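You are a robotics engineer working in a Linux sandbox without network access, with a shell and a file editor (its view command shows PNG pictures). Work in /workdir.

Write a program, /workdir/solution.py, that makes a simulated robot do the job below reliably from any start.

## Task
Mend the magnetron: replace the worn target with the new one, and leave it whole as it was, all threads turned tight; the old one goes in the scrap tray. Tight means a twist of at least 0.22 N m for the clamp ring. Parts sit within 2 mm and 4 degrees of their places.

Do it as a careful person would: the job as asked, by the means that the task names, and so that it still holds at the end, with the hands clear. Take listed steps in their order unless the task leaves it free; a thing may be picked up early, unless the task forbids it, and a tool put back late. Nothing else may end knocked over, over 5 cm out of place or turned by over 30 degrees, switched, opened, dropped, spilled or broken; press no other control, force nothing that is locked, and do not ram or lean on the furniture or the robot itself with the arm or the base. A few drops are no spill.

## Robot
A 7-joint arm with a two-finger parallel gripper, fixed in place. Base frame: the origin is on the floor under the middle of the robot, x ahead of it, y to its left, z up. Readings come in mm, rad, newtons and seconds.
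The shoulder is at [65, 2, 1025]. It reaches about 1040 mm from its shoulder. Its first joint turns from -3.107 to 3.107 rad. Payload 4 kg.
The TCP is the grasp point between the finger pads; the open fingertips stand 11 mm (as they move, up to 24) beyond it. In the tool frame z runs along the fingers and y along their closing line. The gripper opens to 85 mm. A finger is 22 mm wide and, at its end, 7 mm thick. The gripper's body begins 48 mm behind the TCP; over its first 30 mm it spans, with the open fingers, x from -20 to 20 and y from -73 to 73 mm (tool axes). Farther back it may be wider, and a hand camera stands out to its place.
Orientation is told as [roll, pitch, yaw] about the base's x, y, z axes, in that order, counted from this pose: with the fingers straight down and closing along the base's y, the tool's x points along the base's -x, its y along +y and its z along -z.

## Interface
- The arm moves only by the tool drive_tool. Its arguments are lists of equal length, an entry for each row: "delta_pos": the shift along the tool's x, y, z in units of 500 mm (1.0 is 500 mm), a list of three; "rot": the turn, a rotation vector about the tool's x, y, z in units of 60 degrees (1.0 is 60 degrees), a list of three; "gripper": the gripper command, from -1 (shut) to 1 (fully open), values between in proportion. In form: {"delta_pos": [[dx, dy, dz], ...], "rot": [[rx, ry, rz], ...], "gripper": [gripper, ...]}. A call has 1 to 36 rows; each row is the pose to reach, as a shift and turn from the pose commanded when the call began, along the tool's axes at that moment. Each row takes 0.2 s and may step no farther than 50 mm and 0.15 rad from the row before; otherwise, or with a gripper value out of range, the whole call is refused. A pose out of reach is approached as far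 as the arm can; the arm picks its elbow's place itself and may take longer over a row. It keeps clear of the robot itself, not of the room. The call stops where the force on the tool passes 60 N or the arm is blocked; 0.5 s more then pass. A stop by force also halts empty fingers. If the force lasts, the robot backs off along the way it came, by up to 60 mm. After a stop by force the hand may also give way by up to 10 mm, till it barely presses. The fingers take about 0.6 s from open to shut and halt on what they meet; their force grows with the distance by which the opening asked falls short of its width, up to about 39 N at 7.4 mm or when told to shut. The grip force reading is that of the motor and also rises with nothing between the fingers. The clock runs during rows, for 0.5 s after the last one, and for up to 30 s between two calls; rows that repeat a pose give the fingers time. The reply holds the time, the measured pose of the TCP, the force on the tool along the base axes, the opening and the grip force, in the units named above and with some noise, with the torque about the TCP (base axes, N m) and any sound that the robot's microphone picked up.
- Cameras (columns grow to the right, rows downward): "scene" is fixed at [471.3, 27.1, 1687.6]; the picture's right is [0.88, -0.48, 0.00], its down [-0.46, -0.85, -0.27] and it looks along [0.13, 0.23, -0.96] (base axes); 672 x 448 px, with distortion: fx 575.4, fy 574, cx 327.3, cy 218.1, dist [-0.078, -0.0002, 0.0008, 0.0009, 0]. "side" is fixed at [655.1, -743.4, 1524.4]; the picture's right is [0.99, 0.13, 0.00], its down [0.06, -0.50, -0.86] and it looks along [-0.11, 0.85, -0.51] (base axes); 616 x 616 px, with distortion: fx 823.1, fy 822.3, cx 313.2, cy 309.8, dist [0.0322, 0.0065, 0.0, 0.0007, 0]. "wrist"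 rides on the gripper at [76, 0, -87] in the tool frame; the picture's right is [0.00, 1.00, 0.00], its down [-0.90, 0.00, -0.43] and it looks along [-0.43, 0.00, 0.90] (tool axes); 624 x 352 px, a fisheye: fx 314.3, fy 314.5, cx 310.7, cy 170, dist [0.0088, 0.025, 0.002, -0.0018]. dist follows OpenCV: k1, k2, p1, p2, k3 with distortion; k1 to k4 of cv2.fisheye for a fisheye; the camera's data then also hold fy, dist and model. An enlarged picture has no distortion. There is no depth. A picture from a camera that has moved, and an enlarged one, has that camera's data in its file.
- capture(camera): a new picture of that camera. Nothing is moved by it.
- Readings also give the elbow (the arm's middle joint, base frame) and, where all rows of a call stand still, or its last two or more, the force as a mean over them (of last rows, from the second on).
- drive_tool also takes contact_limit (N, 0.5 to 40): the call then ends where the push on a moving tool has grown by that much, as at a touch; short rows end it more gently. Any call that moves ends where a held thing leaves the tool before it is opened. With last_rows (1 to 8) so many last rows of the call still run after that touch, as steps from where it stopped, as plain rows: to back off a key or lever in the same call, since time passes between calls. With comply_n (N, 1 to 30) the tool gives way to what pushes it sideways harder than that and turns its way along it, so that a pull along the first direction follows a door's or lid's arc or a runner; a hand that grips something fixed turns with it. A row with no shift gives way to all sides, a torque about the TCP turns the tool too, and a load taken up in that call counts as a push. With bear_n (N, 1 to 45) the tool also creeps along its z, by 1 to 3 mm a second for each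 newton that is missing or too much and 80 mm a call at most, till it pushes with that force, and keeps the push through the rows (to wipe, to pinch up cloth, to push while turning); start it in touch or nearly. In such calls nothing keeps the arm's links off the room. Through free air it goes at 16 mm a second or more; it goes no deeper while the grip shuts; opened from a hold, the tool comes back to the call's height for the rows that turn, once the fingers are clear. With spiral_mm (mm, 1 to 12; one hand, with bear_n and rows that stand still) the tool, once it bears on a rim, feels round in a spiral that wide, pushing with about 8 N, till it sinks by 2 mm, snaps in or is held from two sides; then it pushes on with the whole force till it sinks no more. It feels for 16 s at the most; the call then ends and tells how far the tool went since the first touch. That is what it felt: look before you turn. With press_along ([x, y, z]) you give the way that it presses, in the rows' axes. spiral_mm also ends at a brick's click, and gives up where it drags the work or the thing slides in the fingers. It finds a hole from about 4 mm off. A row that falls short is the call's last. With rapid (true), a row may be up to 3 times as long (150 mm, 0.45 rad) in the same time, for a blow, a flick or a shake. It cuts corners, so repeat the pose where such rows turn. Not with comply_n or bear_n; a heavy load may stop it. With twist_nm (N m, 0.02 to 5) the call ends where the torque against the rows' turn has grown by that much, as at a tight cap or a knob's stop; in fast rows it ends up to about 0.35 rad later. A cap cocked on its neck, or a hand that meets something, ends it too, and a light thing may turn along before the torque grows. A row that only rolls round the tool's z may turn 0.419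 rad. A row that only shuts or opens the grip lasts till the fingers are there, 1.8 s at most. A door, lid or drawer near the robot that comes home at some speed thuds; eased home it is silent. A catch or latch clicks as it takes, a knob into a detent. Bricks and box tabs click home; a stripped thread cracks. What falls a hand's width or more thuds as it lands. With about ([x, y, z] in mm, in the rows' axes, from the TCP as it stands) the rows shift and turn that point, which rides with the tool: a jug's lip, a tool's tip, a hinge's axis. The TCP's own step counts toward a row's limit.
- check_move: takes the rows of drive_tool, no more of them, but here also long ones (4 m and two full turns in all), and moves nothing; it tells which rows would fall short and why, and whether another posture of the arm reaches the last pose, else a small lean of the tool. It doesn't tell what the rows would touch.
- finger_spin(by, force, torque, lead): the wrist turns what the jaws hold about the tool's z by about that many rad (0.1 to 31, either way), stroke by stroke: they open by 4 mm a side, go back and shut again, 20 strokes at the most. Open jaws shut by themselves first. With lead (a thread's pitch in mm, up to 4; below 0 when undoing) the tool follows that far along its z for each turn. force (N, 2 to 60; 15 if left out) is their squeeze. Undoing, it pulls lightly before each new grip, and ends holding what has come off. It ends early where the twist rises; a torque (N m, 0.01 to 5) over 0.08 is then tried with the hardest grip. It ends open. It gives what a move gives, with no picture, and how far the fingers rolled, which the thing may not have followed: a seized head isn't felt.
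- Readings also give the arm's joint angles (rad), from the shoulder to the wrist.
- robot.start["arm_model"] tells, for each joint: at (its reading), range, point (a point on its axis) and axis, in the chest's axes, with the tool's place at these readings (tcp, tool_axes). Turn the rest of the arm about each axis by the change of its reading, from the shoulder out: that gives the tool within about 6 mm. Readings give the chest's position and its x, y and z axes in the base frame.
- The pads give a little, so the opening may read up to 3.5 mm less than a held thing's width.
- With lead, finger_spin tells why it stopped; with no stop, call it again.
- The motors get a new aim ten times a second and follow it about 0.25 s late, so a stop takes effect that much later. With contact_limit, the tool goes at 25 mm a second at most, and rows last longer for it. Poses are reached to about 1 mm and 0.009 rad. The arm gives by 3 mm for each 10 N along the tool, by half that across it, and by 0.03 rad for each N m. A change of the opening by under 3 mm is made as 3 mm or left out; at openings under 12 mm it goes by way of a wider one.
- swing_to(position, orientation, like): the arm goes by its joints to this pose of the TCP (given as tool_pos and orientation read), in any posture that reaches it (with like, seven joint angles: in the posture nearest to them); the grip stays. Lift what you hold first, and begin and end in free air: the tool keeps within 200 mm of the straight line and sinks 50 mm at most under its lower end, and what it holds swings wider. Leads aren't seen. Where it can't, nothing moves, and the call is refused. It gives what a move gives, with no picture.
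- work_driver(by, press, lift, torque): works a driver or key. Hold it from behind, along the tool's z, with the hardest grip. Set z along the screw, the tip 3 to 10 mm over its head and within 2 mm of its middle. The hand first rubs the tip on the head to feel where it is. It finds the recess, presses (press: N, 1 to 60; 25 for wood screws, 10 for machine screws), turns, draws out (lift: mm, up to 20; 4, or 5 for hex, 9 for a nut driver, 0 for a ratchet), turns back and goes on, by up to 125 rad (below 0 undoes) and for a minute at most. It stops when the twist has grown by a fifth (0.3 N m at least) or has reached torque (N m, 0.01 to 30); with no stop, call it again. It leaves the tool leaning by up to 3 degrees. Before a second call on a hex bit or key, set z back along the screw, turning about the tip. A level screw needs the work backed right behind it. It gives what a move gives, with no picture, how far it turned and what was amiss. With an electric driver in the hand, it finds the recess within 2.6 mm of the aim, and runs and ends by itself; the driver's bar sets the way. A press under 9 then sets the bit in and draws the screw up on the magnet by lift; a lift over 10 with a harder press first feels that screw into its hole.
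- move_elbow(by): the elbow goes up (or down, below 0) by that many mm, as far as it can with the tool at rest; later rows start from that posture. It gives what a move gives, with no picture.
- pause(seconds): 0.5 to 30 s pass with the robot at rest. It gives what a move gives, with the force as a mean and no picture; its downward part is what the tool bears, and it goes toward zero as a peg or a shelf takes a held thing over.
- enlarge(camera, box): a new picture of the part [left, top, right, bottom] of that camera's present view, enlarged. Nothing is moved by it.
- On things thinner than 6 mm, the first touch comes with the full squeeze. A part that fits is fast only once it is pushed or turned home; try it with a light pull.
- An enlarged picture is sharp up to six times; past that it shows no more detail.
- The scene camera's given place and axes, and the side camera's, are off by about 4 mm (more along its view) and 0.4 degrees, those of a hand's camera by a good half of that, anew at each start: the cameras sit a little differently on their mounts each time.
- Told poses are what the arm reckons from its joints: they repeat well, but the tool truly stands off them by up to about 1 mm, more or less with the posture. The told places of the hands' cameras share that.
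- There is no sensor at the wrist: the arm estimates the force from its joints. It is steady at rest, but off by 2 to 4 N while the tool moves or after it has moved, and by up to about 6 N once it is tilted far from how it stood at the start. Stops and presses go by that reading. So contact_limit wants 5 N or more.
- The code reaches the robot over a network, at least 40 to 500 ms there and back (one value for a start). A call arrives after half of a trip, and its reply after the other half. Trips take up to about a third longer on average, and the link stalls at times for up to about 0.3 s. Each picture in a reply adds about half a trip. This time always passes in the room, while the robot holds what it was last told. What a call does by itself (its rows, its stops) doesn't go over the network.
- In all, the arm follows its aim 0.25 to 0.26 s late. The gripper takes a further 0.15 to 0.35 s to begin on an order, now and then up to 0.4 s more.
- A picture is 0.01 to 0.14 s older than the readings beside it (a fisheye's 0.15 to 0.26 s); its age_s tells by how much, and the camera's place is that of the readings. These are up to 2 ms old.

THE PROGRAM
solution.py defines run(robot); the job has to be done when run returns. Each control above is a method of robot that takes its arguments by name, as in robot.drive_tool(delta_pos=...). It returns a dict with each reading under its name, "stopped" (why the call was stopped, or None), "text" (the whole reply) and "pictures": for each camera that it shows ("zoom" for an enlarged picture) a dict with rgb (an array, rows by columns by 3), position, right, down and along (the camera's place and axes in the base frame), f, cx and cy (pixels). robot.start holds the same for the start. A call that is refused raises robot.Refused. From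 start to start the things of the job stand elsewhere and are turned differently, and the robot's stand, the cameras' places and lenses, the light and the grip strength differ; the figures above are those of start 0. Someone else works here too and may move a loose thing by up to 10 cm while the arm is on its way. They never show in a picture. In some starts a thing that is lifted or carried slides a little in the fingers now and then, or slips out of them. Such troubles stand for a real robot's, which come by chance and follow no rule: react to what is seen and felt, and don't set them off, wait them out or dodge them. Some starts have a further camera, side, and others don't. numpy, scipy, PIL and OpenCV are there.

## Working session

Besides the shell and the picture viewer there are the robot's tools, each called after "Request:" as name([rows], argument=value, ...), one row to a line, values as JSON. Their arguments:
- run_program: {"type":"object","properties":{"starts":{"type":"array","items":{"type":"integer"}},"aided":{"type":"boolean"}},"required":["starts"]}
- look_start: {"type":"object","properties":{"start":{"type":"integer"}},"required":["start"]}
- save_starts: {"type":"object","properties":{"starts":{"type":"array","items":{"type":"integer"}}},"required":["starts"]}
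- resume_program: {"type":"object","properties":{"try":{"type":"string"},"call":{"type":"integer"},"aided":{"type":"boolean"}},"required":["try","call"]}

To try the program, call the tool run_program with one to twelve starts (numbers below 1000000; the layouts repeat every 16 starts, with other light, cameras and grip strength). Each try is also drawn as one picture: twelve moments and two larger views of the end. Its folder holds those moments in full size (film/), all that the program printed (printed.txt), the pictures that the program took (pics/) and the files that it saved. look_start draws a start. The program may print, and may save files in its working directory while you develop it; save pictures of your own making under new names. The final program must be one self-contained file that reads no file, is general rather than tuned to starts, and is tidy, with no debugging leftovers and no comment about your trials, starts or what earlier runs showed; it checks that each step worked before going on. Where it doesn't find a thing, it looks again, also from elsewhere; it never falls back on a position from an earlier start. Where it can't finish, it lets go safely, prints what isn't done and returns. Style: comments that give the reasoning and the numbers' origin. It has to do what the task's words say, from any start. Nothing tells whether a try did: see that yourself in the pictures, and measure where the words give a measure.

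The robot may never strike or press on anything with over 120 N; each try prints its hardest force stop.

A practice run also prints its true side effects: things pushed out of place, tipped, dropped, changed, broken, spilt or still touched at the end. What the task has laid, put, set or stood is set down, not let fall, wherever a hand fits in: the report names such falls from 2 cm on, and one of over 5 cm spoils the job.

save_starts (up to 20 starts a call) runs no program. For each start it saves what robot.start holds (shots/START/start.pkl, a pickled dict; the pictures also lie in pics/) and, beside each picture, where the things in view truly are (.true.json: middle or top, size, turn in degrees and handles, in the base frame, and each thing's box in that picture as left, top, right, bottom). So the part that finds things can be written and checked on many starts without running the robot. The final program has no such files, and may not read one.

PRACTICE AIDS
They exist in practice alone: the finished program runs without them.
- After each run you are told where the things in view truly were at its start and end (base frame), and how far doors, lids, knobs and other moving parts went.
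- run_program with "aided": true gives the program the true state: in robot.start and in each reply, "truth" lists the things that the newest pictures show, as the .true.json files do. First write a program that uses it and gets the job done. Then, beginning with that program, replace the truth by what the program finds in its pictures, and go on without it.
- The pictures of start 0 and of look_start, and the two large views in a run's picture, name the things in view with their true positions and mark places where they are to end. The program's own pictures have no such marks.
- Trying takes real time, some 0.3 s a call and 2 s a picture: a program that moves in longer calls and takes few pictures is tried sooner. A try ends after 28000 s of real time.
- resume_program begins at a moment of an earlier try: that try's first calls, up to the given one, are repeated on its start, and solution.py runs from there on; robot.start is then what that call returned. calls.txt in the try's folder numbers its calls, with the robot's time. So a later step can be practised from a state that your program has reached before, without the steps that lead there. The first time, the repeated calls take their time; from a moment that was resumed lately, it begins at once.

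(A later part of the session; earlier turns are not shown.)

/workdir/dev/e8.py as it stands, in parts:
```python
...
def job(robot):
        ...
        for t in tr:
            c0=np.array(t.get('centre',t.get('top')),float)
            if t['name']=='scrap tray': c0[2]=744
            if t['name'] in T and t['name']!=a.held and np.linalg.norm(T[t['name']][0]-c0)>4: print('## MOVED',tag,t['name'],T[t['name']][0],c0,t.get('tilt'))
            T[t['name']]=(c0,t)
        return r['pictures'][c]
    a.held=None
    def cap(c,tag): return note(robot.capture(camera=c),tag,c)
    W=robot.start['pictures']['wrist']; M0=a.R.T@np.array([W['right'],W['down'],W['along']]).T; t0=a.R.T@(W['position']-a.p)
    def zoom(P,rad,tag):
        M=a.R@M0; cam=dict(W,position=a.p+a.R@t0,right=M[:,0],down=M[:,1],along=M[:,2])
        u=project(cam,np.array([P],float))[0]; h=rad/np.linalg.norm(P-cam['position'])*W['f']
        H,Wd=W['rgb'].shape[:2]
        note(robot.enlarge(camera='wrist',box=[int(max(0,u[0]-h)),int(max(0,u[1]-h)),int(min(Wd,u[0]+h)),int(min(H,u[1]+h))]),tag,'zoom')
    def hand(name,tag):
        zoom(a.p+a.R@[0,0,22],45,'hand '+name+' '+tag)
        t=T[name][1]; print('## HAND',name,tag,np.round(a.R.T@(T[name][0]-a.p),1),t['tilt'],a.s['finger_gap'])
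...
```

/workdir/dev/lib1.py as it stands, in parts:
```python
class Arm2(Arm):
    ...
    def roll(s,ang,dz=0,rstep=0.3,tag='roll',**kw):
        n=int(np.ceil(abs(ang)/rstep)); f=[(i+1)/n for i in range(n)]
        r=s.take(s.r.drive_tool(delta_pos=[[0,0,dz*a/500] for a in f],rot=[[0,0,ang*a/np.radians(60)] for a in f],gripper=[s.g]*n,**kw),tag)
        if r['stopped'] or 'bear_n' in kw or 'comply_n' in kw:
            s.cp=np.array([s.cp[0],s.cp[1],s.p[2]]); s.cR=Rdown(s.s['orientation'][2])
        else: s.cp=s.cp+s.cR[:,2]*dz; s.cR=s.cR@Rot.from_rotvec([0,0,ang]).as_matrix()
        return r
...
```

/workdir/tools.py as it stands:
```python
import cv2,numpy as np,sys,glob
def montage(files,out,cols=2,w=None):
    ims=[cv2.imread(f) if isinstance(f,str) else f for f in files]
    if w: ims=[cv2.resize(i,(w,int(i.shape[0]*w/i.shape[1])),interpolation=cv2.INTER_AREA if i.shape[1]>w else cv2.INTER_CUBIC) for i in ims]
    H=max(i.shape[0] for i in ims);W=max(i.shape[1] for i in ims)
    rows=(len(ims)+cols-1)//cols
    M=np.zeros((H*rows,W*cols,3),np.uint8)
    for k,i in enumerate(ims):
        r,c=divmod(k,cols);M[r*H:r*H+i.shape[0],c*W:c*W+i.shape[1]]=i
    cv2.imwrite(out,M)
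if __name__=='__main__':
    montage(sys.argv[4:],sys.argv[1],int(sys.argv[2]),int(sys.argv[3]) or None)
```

```bash
cd /workdir
mkdir -p src; cat > src/b_fit.py <<'EOF'
# ---------------------------------------------------------------------------------------------
# Pictures, and fitting turned parts to their edges
# ---------------------------------------------------------------------------------------------

def unit(v):
    v = np.asarray(v, float)
    return v / (np.linalg.norm(v, axis=-1, keepdims=True) + 1e-12)


def turn(rotvec):
    return Rotation.from_rotvec(rotvec).as_matrix()


def across(axis):
    """Two unit vectors square to the axis and to each other."""
    u = unit(np.cross(axis, [1, 0, 0] if abs(axis[0]) < 0.8 else [0, 1, 0]))
    return u, np.cross(axis, u)


def angle(a, b):
    return float(np.arccos(np.clip(unit(a) @ unit(b), -1, 1)))


def sample(image, uv):
    uv = uv.astype(np.float32)
    return cv2.remap(image, uv[..., 0], uv[..., 1], cv2.INTER_LINEAR, borderMode=cv2.BORDER_REPLICATE)


class View:
    """A picture with the place and lens of its camera."""

    def __init__(self, picture):
        self.rgb = np.ascontiguousarray(picture["rgb"], np.uint8)
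        self.eye = np.array(picture["position"], float)
        self.axes = Rotation.from_matrix([picture["right"], picture["down"], picture["along"]]).as_matrix()
        self.f = np.array([picture["f"], picture.get("fy", picture["f"])], float)
        self.middle = np.array([picture["cx"], picture["cy"]], float)
        self.dist = picture.get("dist")
        self.fisheye = picture.get("model") == "fisheye"
        self.size = np.array(self.rgb.shape[1::-1])
        self.hidden = np.zeros(self.rgb.shape[:2], np.uint8)      # where the hand is in the way
        self.blurred = {}

    def project(self, points):
        q = (np.asarray(points, float) - self.eye) @ self.axes.T
        k = self.dist
        if self.fisheye:
            r = np.hypot(q[..., 0], q[..., 1]) + 1e-9
            t = np.minimum(np.arctan2(r, q[..., 2]), 1.4)
            xy = q[..., :2] * (t * (1 + k[0] * t**2 + k[1] * t**4 + k[2] * t**6 + k[3] * t**8) / r)[..., None]
        else:
            xy = q[..., :2] / np.maximum(q[..., 2:], 1.0)
            if k is not None:
                x, y = xy[..., 0], xy[..., 1]
                r2 = np.minimum(x * x + y * y, 1.5)       # far outside the picture the polynomial folds back
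                g = 1 + k[0] * r2 + k[1] * r2**2 + k[4] * r2**3
                xy = np.stack([x * g + 2 * k[2] * x * y + k[3] * (r2 + 2 * x * x),
                               y * g + 2 * k[3] * x * y + k[2] * (r2 + 2 * y * y)], -1)
        return xy * self.f + self.middle

    def sees(self, uv):
        inside = np.all((uv > 2) & (uv < self.size - 3), -1)
        col, row = np.moveaxis(np.clip(uv, 0, self.size - 1).astype(int), -1, 0)
        return inside & (self.hidden[row, col] == 0)

    def scale(self, point):
        """Pixels for each mm at that point."""
        return self.f[0] / max((point - self.eye) @ self.axes[2], 20.0)

    def lab(self, blur=1.0):
        if blur not in self.blurred:
            smooth = cv2.GaussianBlur(self.rgb.astype(np.float32) / 255, (0, 0), blur)
            self.blurred[blur] = cv2.cvtColor(smooth, cv2.COLOR_RGB2Lab)
        return self.blurred[blur]


class Solid:
    """A turned part: its half section as (radius, height) corners, from the foot round the outside."""
    GRID = 0.1

    def __init__(self, section, marks=(), faint=()):
        self.section = np.array(section, float)
        self.radius, self.height = self.section.max(0)
        self.circles = np.array([c for c in list(section) + list(marks) if c[0] > 0 and c not in faint], float)
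        nxt = np.roll(self.section, -1, 0)
        upright = (self.section[:, 0] == nxt[:, 0]) & (nxt[:, 1] > self.section[:, 1] + 2) & (nxt[:, 0] > 0)
        self.walls = np.column_stack([self.section[upright], nxt[upright, 1]])
        mask = np.zeros((int(self.height / self.GRID) + 21, int(self.radius / self.GRID) + 11), np.uint8)
        cv2.fillPoly(mask, [np.round(self.section / self.GRID + [0, 10]).astype(np.int32)], 1)
        self.mask = cv2.erode(mask, np.ones((3, 3), np.uint8)) > 0      # so that no edge hides itself

    def contains(self, offsets, axis):
        z = offsets @ axis
        r = np.sqrt(np.maximum(np.einsum("...i,...i", offsets, offsets) - z * z, 0))
        rows = np.clip(z / self.GRID + 10.5, 0, self.mask.shape[0] - 1).astype(int)
        return self.mask[rows, np.minimum(r / self.GRID + 0.5, self.mask.shape[1] - 1).astype(int)]

    def in_sight(self, offsets, axis, eye):
        """Which points (from the foot, like the eye) the part itself doesn't hide."""
        far = np.hypot(2 * self.radius, self.height)
        steps = np.concatenate([[0.3, 0.6, 1.0], np.arange(1.5, far, 1.5)])
        rays = offsets[:, None] + unit(eye - offsets)[:, None] * steps[:, None]
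        return ~self.contains(rays, axis).any(1)

    def edges(self, axis, eye, spacing):
        """Points on the creases and outlines that the eye sees, with their tangents."""
        u, v = across(axis)
        points, tangents = [], []
        for r, z in self.circles:
            t = np.linspace(0, 2 * np.pi, max(10, int(2 * np.pi * r / spacing)), endpoint=False)[:, None]
            points.append(r * (np.cos(t) * u + np.sin(t) * v) + z * axis)
            tangents.append(np.cos(t) * v - np.sin(t) * u)
        out, bearing = np.hypot(eye @ u, eye @ v), np.arctan2(eye @ v, eye @ u)
        for r, low, high in self.walls[self.walls[:, 0] < out]:
            z = np.arange(low + spacing / 2, high, spacing)[:, None]
            for t in bearing + np.array([-1, 1]) * np.arccos(r / out):
                points.append(r * (np.cos(t) * u + np.sin(t) * v) + z * axis)
                tangents.append(axis + 0 * z)
        points, tangents = np.concatenate(points), np.concatenate(tangents)
        keep = self.in_sight(points, axis, eye)
        return points[keep], tangents[keep]


def picture_normals(view, points, tangents):
    uv = view.project(points)
    along = unit(view.project(points + 0.1 * tangents) - uv)
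    return uv, along[:, ::-1] * [1, -1]


def edge_pull(view, uv, normals, sigma):
    """For each model point: how far along its normal the picture's edge lies (px), and how sure that is."""
    s = np.arange(-np.ceil(2.5 * sigma + 1.5), np.ceil(2.5 * sigma + 1.5) + 0.1, 0.5)
    line = uv[:, None] + normals[:, None] * s[:, None]
    side = normals[:, None, ::-1] * [1, -1]
    strips = [sample(view.lab(), line + k * side) for k in (-2, 0, 2)]
    colour = sum(strips) / 3
    slope = np.linalg.norm(colour[:, 2:] - colour[:, :-2], axis=-1)
    # An edge that crosses the model's line rather than following it changes the colour sideways, too.
    slope -= 0.25 * np.linalg.norm(strips[2] - strips[0], axis=-1)[:, 1:-1]
    left, mid, right = slope[:, :-2], slope[:, 1:-1], slope[:, 2:]
    at = s[2:-2] + 0.25 * (left - right) / np.minimum(left - 2 * mid + right, -1e-6)
    # Grain makes slopes of up to about 0.4 Lab units a pixel; from 2 on an edge is beyond doubt.
    strength = np.clip((mid - 0.4) / 1.6, 0, 1) * ((mid >= left) & (mid > right))
    weight = strength * np.exp(-0.5 * np.minimum(np.abs(at) / sigma, 6) ** 2)
    best = weight.argmax(1)
    rows = np.arange(len(uv))
    return np.clip(at[rows, best], s[0], s[-1]), weight[rows, best]


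def fit(solid, foot, axis, views, slack=1.5, stiff=None, screens=()):
    """Moves a part's pose till its edges lie on those in the views.

    slack is how far off the first guess may be (mm). stiff is a 6 x 6 matrix that holds shift (mm) and turn (rad)
    to the guess. screens are (solid, foot, axis) of other parts that may hide it. Gives foot, axis and the share
    of the edges that was found."""
    foot, axis = np.array(foot, float), unit(axis)
    stiff = np.diag([1e-3] * 3 + [1.0] * 3) + (0 if stiff is None else stiff)
    moved, found = np.zeros(6), 0.0
    for sigma in [s for s in (2.5, 1.5, 0.9, 0.5, 0.3) if s <= slack] + [0.17]:
        seen = []
        for view in views:
            points, tangents = solid.edges(axis, view.eye - foot, 2.0 if sigma > 0.4 else 1.2)
            keep = view.sees(view.project(foot + points))
            for other, its_foot, its_axis in screens:
                keep &= other.in_sight(foot + points - its_foot, its_axis, view.eye - its_foot)
            if keep.sum() > 8:
                seen.append([view, foot + points[keep], tangents[keep]])
        if not seen:
            return foot, axis, 0.0
        for _ in range(4):
            pivot = foot + axis * solid.height / 2
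            normal, rhs, hits = stiff.copy(), -stiff @ moved, []
            for view, points, tangents in seen:
                px = view.scale(pivot)
                uv, normals = picture_normals(view, points, tangents)
                pull, weight = edge_pull(view, uv, normals, max(sigma * px, 0.7))
                shift = np.stack([((view.project(points + 0.1 * e) - uv) * normals).sum(1) for e in np.eye(3)], 1)
                jac = np.hstack([shift, np.cross(points - pivot, shift)]) / (0.1 * px)
                normal += jac.T @ (jac * weight[:, None])
                rhs += jac.T @ (weight * pull / px)
                hits.append(weight)
            found = float(np.concatenate(hits).mean())
            step = np.linalg.solve(normal, rhs)
            moved += step
            rot = turn(step[3:])
            foot, axis = pivot + step[:3] + rot @ (foot - pivot), rot @ axis
            for item in seen:
                item[1:] = pivot + step[:3] + (item[1] - pivot) @ rot.T, item[2] @ rot.T
            if np.abs(step * [1, 1, 1, 20, 20, 20]).max() < 0.05 * sigma:
                break
    return foot, axis, found
EOF
cat > dev/vt.py <<'EOF'
import numpy as np, cv2, pickle, sys, glob, time
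from scipy.spatial.transform import Rotation
from scipy import ndimage
sys.path.insert(0,'/workdir')
from tools import montage
def load(run):
    S=pickle.load(open(run+'/shots.pkl','rb'))
    for s in S: s['cam']['rgb']=cv2.imdecode(s['cam']['rgb'],1)
    return S
def tr(s,name):
    for t in s['truth']:
        if t['name']==name: return t
def overlay(view,solid,foot,axis,img=None,col=(0,255,0),sp=1.5):
    img=view.rgb[:,:,::-1].copy() if img is None else img
    p,t=solid.edges(np.array(axis,float),view.eye-foot,sp); uv=view.project(foot+p)
    for u in uv[view.sees(uv)]: cv2.circle(img,(int(u[0]*16),int(u[1]*16)),10,col,-1,cv2.LINE_AA,4)
    return img
EXACT={0:(523.26,268.70),1:(523.26,339.41),2:(452.55,410.12),3:(417.19,445.48),5:(523.26,480.83),10:(560,-30),14:(452.55,339.41)}
EOF
cat > dev/p1.py <<'EOF'
exec(open('dev/vt.py').read()); exec(open('src/b_fit.py').read())
UP=np.array([0,0,1.])
TOP=Solid([(0,0),(28,0),(28,54),(27,55),(25,55),(25,58),(10,58),(10,72.5),(8.5,74),(0,74)])
def accum(items,rr,zz):
    A=np.zeros((len(zz),len(rr))); t=np.linspace(0,2*np.pi,90,endpoint=False)
    for v,foot in items:
        lab=v.lab(1.0); gx=cv2.Sobel(lab,cv2.CV_32F,1,0)/8; gy=cv2.Sobel(lab,cv2.CV_32F,0,1)/8
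        for i,z in enumerate(zz):
            P=foot+np.stack([rr[:,None]*np.cos(t),rr[:,None]*np.sin(t),z+0*rr[:,None]*t],-1)
            uv=v.project(P); al=unit(v.project(P+0.1*np.stack([-np.sin(t),np.cos(t),0*t],-1))-uv)
            X,Y=sample(gx,uv),sample(gy,uv)
            g=np.linalg.norm(X*al[...,1:]-Y*al[...,:1],axis=-1)-np.linalg.norm(X*al[...,:1]+Y*al[...,1:],axis=-1)
            A[i]+=(np.tanh(np.maximum(g,0)/3)*v.sees(uv)).mean(1)
    return A/len(items)
def show(A,rr,zz,name):
    im=np.clip(A/A.max()*255,0,255).astype(np.uint8); im=cv2.applyColorMap(im[::-1],cv2.COLORMAP_INFERNO)
    pk=(A==ndimage.maximum_filter(A,5))&(A>0.3*A.max())
    print(name,[(round(float(rr[j]),1),round(float(zz[i]),1),round(float(A[i,j]),2)) for i,j in sorted(zip(*np.nonzero(pk)),key=lambda q:-A[q])[:14]])
    return im
if __name__=='__main__':
  for st in (1,2,3,10,14):
    S=load(f'runs/012_start{st}'); x,y=EXACT[st]
    for s in S:
        if s['tag']=='cal' and 'dist' not in s['cam']:
            v=View(s['cam']); t0=time.time(); f,a,q=fit(TOP,[x,y,780],UP,[v],slack=2.5,stiff=np.diag([0,0,0,1e8,1e8,1e8]))
            print(st,np.round(s['R'].T@(f-[x,y,780]),2),round(q,2),round(time.time()-t0,2),v.rgb.shape,round(v.scale(f),1))
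    if st==1: cv2.imwrite('tmp/a.png',cv2.resize(overlay(v,TOP,f,a),None,fx=1.5,fy=1.5))
EOF
python3 dev/p1.py
```

```text
1 [ 2.79  0.17 -5.23] 0.39 0.28 (624, 624, 3) 4.6
1 [ 1.96 -0.27 -2.06] 0.38 0.14 (624, 624, 3) 4.5
1 [ 2.01 -0.15 -4.82] 0.36 0.14 (624, 624, 3) 4.6
1 [ 2.97  0.04 -5.17] 0.39 0.12 (624, 624, 3) 4.6
2 [ 0.79 -2.06 -4.95] 0.39 0.15 (624, 624, 3) 4.6
2 [-0.92 -1.66 -1.84] 0.35 0.14 (624, 624, 3) 4.5
2 [-0.03 -0.61 -2.3 ] 0.33 0.14 (624, 624, 3) 4.5
2 [ 1.66 -1.95 -5.32] 0.39 0.14 (624, 624, 3) 4.6
3 [ 1.97 -0.92 -4.58] 0.42 0.14 (624, 624, 3) 4.6
3 [ 3.6  -1.13 -5.44] 0.38 0.15 (624, 624, 3) 4.6
3 [ 2.99 -2.31 -5.29] 0.37 0.14 (624, 624, 3) 4.6
3 [ 1.9  -1.32 -5.1 ] 0.42 0.14 (624, 624, 3) 4.6
10 [ 0.23  1.5  -2.03] 0.48 0.13 (624, 624, 3) 4.5
10 [ 0.84  1.68 -2.53] 0.43 0.1 (624, 624, 3) 4.6
10 [ 1.55  1.28 -2.28] 0.46 0.11 (624, 624, 3) 4.5
10 [ 0.39  0.72 -2.18] 0.47 0.12 (624, 624, 3) 4.5
14 [-0.26 -2.08 -1.55] 0.47 0.13 (624, 624, 3) 4.5
14 [-0.79 -2.49 -1.62] 0.42 0.1 (624, 624, 3) 4.5
14 [-0.42 -1.43 -2.66] 0.39 0.12 (624, 624, 3) 4.6
14 [-0.04 -1.59 -1.14] 0.46 0.13 (624, 624, 3) 4.5
```

View /workdir/tmp/a.png

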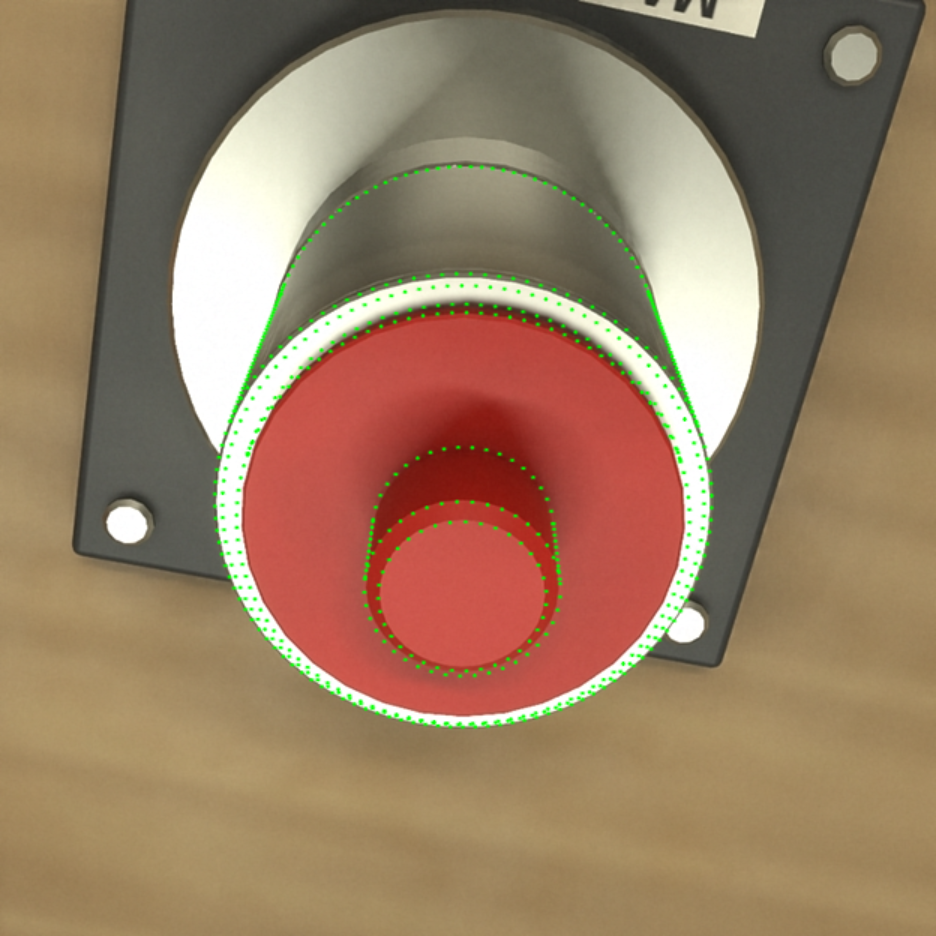

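```bash
cd /workdir; ls -la . src dev runs | head -100
```

```text
.:
total 60
drwxr-xr-x  9 agent agent  4096 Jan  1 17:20 .
drwxr-xr-x 22 root  root   4096 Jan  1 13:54 ..
drwxr-xr-x  2 agent agent  4096 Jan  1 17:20 dev
drwxr-xr-x  2 agent agent  4096 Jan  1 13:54 pics
drwxr-xr-x 18 agent agent  4096 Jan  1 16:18 runs
drwxr-xr-x 18 agent agent  4096 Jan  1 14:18 shots
-rw-r--r--  1 agent agent 13087 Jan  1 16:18 solution.py
drwxr-xr-x  2 agent agent  4096 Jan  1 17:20 src
drwxr-xr-x  3 agent agent  4096 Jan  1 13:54 start0
drwxr-xr-x  2 agent agent  4096 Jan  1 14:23 tmp
-rw-r--r--  1 agent agent   650 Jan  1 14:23 tools.py

dev:
total 60
drwxr-xr-x 2 agent agent 4096 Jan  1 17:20 .
drwxr-xr-x 9 agent agent 4096 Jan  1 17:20 ..
-rw-r--r-- 1 agent agent 1370 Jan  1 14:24 e1.py
-rw-r--r-- 1 agent agent  344 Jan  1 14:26 e2.py
-rw-r--r-- 1 agent agent  413 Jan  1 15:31 e3.py
-rw-r--r-- 1 agent agent  795 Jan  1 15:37 e4.py
-rw-r--r-- 1 agent agent 2237 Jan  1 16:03 e5.py
-rw-r--r-- 1 agent agent 1404 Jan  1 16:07 e6.py
-rw-r--r-- 1 agent agent  813 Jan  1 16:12 e7.py
-rw-r--r-- 1 agent agent 7297 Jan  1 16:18 e8.py
-rw-r--r-- 1 agent agent 3224 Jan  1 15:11 lib0.py
-rw-r--r-- 1 agent agent 2566 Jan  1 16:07 lib1.py
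-rw-r--r-- 1 agent agent 1734 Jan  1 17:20 p1.py
-rw-r--r-- 1 agent agent  845 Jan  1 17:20 vt.py

runs:
total 72
drwxr-xr-x 18 agent agent 4096 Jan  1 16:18 .
drwxr-xr-x  9 agent agent 4096 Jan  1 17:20 ..
drwxr-xr-x  4 agent agent 4096 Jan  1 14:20 002_start0
drwxr-xr-x  4 agent agent 4096 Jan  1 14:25 003_start0
drwxr-xr-x  4 agent agent 4096 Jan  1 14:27 004_start0
drwxr-xr-x  4 agent agent 4096 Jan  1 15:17 005_start0
drwxr-xr-x  4 agent agent 4096 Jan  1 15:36 006_start0
drwxr-xr-x  4 agent agent 4096 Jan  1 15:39 007_start0
drwxr-xr-x  4 agent agent 4096 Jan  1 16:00 008_start0
drwxr-xr-x  4 agent agent 4096 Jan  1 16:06 009_start0
drwxr-xr-x  4 agent agent 4096 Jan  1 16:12 010_start0
drwxr-xr-x  4 agent agent 4096 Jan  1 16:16 011_start0
drwxr-xr-x  4 agent agent 4096 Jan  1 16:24 012_start1
drwxr-xr-x  4 agent agent 4096 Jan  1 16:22 012_start10
drwxr-xr-x  4 agent agent 4096 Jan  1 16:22 012_start14
drwxr-xr-x  4 agent agent 4096 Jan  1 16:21 012_start2
drwxr-xr-x  4 agent agent 4096 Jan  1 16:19 012_start3
drwxr-xr-x  4 agent agent 4096 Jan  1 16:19 012_start5

src:
total 20
drwxr-xr-x 2 agent agent 4096 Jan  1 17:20 .
drwxr-xr-x 9 agent agent 4096 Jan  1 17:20 ..
-rw-r--r-- 1 agent agent 9630 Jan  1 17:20 b_fit.py
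```

```bash
cd /workdir; cat src/b_fit.py; cat dev/vt.py; cat dev/p1.py
```

```text
# ---------------------------------------------------------------------------------------------
# Pictures, and fitting turned parts to their edges
# ---------------------------------------------------------------------------------------------

def unit(v):
    v = np.asarray(v, float)
    return v / (np.linalg.norm(v, axis=-1, keepdims=True) + 1e-12)


def turn(rotvec):
    return Rotation.from_rotvec(rotvec).as_matrix()


def across(axis):
    """Two unit vectors square to the axis and to each other."""
    u = unit(np.cross(axis, [1, 0, 0] if abs(axis[0]) < 0.8 else [0, 1, 0]))
    return u, np.cross(axis, u)


def angle(a, b):
    return float(np.arccos(np.clip(unit(a) @ unit(b), -1, 1)))


def sample(image, uv):
    uv = uv.astype(np.float32)
    return cv2.remap(image, uv[..., 0], uv[..., 1], cv2.INTER_LINEAR, borderMode=cv2.BORDER_REPLICATE)


class View:
    """A picture with the place and lens of its camera."""

    def __init__(self, picture):
        self.rgb = np.ascontiguousarray(picture["rgb"], np.uint8)
        self.eye = np.array(picture["position"], float)
        self.axes = Rotation.from_matrix([picture["right"], picture["down"], picture["along"]]).as_matrix()
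        self.f = np.array([picture["f"], picture.get("fy", picture["f"])], float)
        self.middle = np.array([picture["cx"], picture["cy"]], float)
        self.dist = picture.get("dist")
        self.fisheye = picture.get("model") == "fisheye"
        self.size = np.array(self.rgb.shape[1::-1])
        self.hidden = np.zeros(self.rgb.shape[:2], np.uint8)      # where the hand is in the way
        self.blurred = {}

    def project(self, points):
        q = (np.asarray(points, float) - self.eye) @ self.axes.T
        k = self.dist
        if self.fisheye:
            r = np.hypot(q[..., 0], q[..., 1]) + 1e-9
            t = np.minimum(np.arctan2(r, q[..., 2]), 1.4)
            xy = q[..., :2] * (t * (1 + k[0] * t**2 + k[1] * t**4 + k[2] * t**6 + k[3] * t**8) / r)[..., None]
        else:
            xy = q[..., :2] / np.maximum(q[..., 2:], 1.0)
            if k is not None:
                x, y = xy[..., 0], xy[..., 1]
                r2 = np.minimum(x * x + y * y, 1.5)       # far outside the picture the polynomial folds back
                g = 1 + k[0] * r2 + k[1] * r2**2 + k[4] * r2**3
                xy = np.stack([x * g + 2 * k[2] * x * y + k[3] * (r2 + 2 * x * x),
                               y * g + 2 * k[3] * x * y + k[2] * (r2 + 2 * y * y)], -1)
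        return xy * self.f + self.middle

    def sees(self, uv):
        inside = np.all((uv > 2) & (uv < self.size - 3), -1)
        col, row = np.moveaxis(np.clip(uv, 0, self.size - 1).astype(int), -1, 0)
        return inside & (self.hidden[row, col] == 0)

    def scale(self, point):
        """Pixels for each mm at that point."""
        return self.f[0] / max((point - self.eye) @ self.axes[2], 20.0)

    def lab(self, blur=1.0):
        if blur not in self.blurred:
            smooth = cv2.GaussianBlur(self.rgb.astype(np.float32) / 255, (0, 0), blur)
            self.blurred[blur] = cv2.cvtColor(smooth, cv2.COLOR_RGB2Lab)
        return self.blurred[blur]


class Solid:
    """A turned part: its half section as (radius, height) corners, from the foot round the outside."""
    GRID = 0.1

    def __init__(self, section, marks=(), faint=()):
        self.section = np.array(section, float)
        self.radius, self.height = self.section.max(0)
        self.circles = np.array([c for c in list(section) + list(marks) if c[0] > 0 and c not in faint], float)
        nxt = np.roll(self.section, -1, 0)
        upright = (self.section[:, 0] == nxt[:, 0]) & (nxt[:, 1] > self.section[:, 1] + 2) & (nxt[:, 0] > 0)
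        self.walls = np.column_stack([self.section[upright], nxt[upright, 1]])
        mask = np.zeros((int(self.height / self.GRID) + 21, int(self.radius / self.GRID) + 11), np.uint8)
        cv2.fillPoly(mask, [np.round(self.section / self.GRID + [0, 10]).astype(np.int32)], 1)
        self.mask = cv2.erode(mask, np.ones((3, 3), np.uint8)) > 0      # so that no edge hides itself

    def contains(self, offsets, axis):
        z = offsets @ axis
        r = np.sqrt(np.maximum(np.einsum("...i,...i", offsets, offsets) - z * z, 0))
        rows = np.clip(z / self.GRID + 10.5, 0, self.mask.shape[0] - 1).astype(int)
        return self.mask[rows, np.minimum(r / self.GRID + 0.5, self.mask.shape[1] - 1).astype(int)]

    def in_sight(self, offsets, axis, eye):
        """Which points (from the foot, like the eye) the part itself doesn't hide."""
        far = np.hypot(2 * self.radius, self.height)
        steps = np.concatenate([[0.3, 0.6, 1.0], np.arange(1.5, far, 1.5)])
        rays = offsets[:, None] + unit(eye - offsets)[:, None] * steps[:, None]
        return ~self.contains(rays, axis).any(1)

    def edges(self, axis, eye, spacing):
        """Points on the creases and outlines that the eye sees, with their tangents."""
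        u, v = across(axis)
        points, tangents = [], []
        for r, z in self.circles:
            t = np.linspace(0, 2 * np.pi, max(10, int(2 * np.pi * r / spacing)), endpoint=False)[:, None]
            points.append(r * (np.cos(t) * u + np.sin(t) * v) + z * axis)
            tangents.append(np.cos(t) * v - np.sin(t) * u)
        out, bearing = np.hypot(eye @ u, eye @ v), np.arctan2(eye @ v, eye @ u)
        for r, low, high in self.walls[self.walls[:, 0] < out]:
            z = np.arange(low + spacing / 2, high, spacing)[:, None]
            for t in bearing + np.array([-1, 1]) * np.arccos(r / out):
                points.append(r * (np.cos(t) * u + np.sin(t) * v) + z * axis)
                tangents.append(axis + 0 * z)
        points, tangents = np.concatenate(points), np.concatenate(tangents)
        keep = self.in_sight(points, axis, eye)
        return points[keep], tangents[keep]


def picture_normals(view, points, tangents):
    uv = view.project(points)
    along = unit(view.project(points + 0.1 * tangents) - uv)
    return uv, along[:, ::-1] * [1, -1]


def edge_pull(view, uv, normals, sigma):
    """For each model point: how far along its normal the picture's edge lies (px), and how sure that is."""
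    s = np.arange(-np.ceil(2.5 * sigma + 1.5), np.ceil(2.5 * sigma + 1.5) + 0.1, 0.5)
    line = uv[:, None] + normals[:, None] * s[:, None]
    side = normals[:, None, ::-1] * [1, -1]
    strips = [sample(view.lab(), line + k * side) for k in (-2, 0, 2)]
    colour = sum(strips) / 3
    slope = np.linalg.norm(colour[:, 2:] - colour[:, :-2], axis=-1)
    # An edge that crosses the model's line rather than following it changes the colour sideways, too.
    slope -= 0.25 * np.linalg.norm(strips[2] - strips[0], axis=-1)[:, 1:-1]
    left, mid, right = slope[:, :-2], slope[:, 1:-1], slope[:, 2:]
    at = s[2:-2] + 0.25 * (left - right) / np.minimum(left - 2 * mid + right, -1e-6)
    # Grain makes slopes of up to about 0.4 Lab units a pixel; from 2 on an edge is beyond doubt.
    strength = np.clip((mid - 0.4) / 1.6, 0, 1) * ((mid >= left) & (mid > right))
    weight = strength * np.exp(-0.5 * np.minimum(np.abs(at) / sigma, 6) ** 2)
    best = weight.argmax(1)
    rows = np.arange(len(uv))
    return np.clip(at[rows, best], s[0], s[-1]), weight[rows, best]


def fit(solid, foot, axis, views, slack=1.5, stiff=None, screens=()):
    """Moves a part's pose till its edges lie on those in the views.

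    slack is how far off the first guess may be (mm). stiff is a 6 x 6 matrix that holds shift (mm) and turn (rad)
    to the guess. screens are (solid, foot, axis) of other parts that may hide it. Gives foot, axis and the share
    of the edges that was found."""
    foot, axis = np.array(foot, float), unit(axis)
    stiff = np.diag([1e-3] * 3 + [1.0] * 3) + (0 if stiff is None else stiff)
    moved, found = np.zeros(6), 0.0
    for sigma in [s for s in (2.5, 1.5, 0.9, 0.5, 0.3) if s <= slack] + [0.17]:
        seen = []
        for view in views:
            points, tangents = solid.edges(axis, view.eye - foot, 2.0 if sigma > 0.4 else 1.2)
            keep = view.sees(view.project(foot + points))
            for other, its_foot, its_axis in screens:
                keep &= other.in_sight(foot + points - its_foot, its_axis, view.eye - its_foot)
            if keep.sum() > 8:
                seen.append([view, foot + points[keep], tangents[keep]])
        if not seen:
            return foot, axis, 0.0
        for _ in range(4):
            pivot = foot + axis * solid.height / 2
            normal, rhs, hits = stiff.copy(), -stiff @ moved, []
            for view, points, tangents in seen:
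                px = view.scale(pivot)
                uv, normals = picture_normals(view, points, tangents)
                pull, weight = edge_pull(view, uv, normals, max(sigma * px, 0.7))
                shift = np.stack([((view.project(points + 0.1 * e) - uv) * normals).sum(1) for e in np.eye(3)], 1)
                jac = np.hstack([shift, np.cross(points - pivot, shift)]) / (0.1 * px)
                normal += jac.T @ (jac * weight[:, None])
                rhs += jac.T @ (weight * pull / px)
                hits.append(weight)
            found = float(np.concatenate(hits).mean())
            step = np.linalg.solve(normal, rhs)
            moved += step
            rot = turn(step[3:])
            foot, axis = pivot + step[:3] + rot @ (foot - pivot), rot @ axis
            for item in seen:
                item[1:] = pivot + step[:3] + (item[1] - pivot) @ rot.T, item[2] @ rot.T
            if np.abs(step * [1, 1, 1, 20, 20, 20]).max() < 0.05 * sigma:
                break
    return foot, axis, found
import numpy as np, cv2, pickle, sys, glob, time
from scipy.spatial.transform import Rotation
from scipy import ndimage
sys.path.insert(0,'/workdir')
from tools import montage
def load(run):
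    S=pickle.load(open(run+'/shots.pkl','rb'))
    for s in S: s['cam']['rgb']=cv2.imdecode(s['cam']['rgb'],1)
    return S
def tr(s,name):
    for t in s['truth']:
        if t['name']==name: return t
def overlay(view,solid,foot,axis,img=None,col=(0,255,0),sp=1.5):
    img=view.rgb[:,:,::-1].copy() if img is None else img
    p,t=solid.edges(np.array(axis,float),view.eye-foot,sp); uv=view.project(foot+p)
    for u in uv[view.sees(uv)]: cv2.circle(img,(int(u[0]*16),int(u[1]*16)),10,col,-1,cv2.LINE_AA,4)
    return img
EXACT={0:(523.26,268.70),1:(523.26,339.41),2:(452.55,410.12),3:(417.19,445.48),5:(523.26,480.83),10:(560,-30),14:(452.55,339.41)}
exec(open('dev/vt.py').read()); exec(open('src/b_fit.py').read())
UP=np.array([0,0,1.])
TOP=Solid([(0,0),(28,0),(28,54),(27,55),(25,55),(25,58),(10,58),(10,72.5),(8.5,74),(0,74)])
def accum(items,rr,zz):
    A=np.zeros((len(zz),len(rr))); t=np.linspace(0,2*np.pi,90,endpoint=False)
    for v,foot in items:
        lab=v.lab(1.0); gx=cv2.Sobel(lab,cv2.CV_32F,1,0)/8; gy=cv2.Sobel(lab,cv2.CV_32F,0,1)/8
        for i,z in enumerate(zz):
            P=foot+np.stack([rr[:,None]*np.cos(t),rr[:,None]*np.sin(t),z+0*rr[:,None]*t],-1)
            uv=v.project(P); al=unit(v.project(P+0.1*np.stack([-np.sin(t),np.cos(t),0*t],-1))-uv)
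            X,Y=sample(gx,uv),sample(gy,uv)
            g=np.linalg.norm(X*al[...,1:]-Y*al[...,:1],axis=-1)-np.linalg.norm(X*al[...,:1]+Y*al[...,1:],axis=-1)
            A[i]+=(np.tanh(np.maximum(g,0)/3)*v.sees(uv)).mean(1)
    return A/len(items)
def show(A,rr,zz,name):
    im=np.clip(A/A.max()*255,0,255).astype(np.uint8); im=cv2.applyColorMap(im[::-1],cv2.COLORMAP_INFERNO)
    pk=(A==ndimage.maximum_filter(A,5))&(A>0.3*A.max())
    print(name,[(round(float(rr[j]),1),round(float(zz[i]),1),round(float(A[i,j]),2)) for i,j in sorted(zip(*np.nonzero(pk)),key=lambda q:-A[q])[:14]])
    return im
if __name__=='__main__':
  for st in (1,2,3,10,14):
    S=load(f'runs/012_start{st}'); x,y=EXACT[st]
    for s in S:
        if s['tag']=='cal' and 'dist' not in s['cam']:
            v=View(s['cam']); t0=time.time(); f,a,q=fit(TOP,[x,y,780],UP,[v],slack=2.5,stiff=np.diag([0,0,0,1e8,1e8,1e8]))
            print(st,np.round(s['R'].T@(f-[x,y,780]),2),round(q,2),round(time.time()-t0,2),v.rgb.shape,round(v.scale(f),1))
    if st==1: cv2.imwrite('tmp/a.png',cv2.resize(overlay(v,TOP,f,a),None,fx=1.5,fy=1.5))
```

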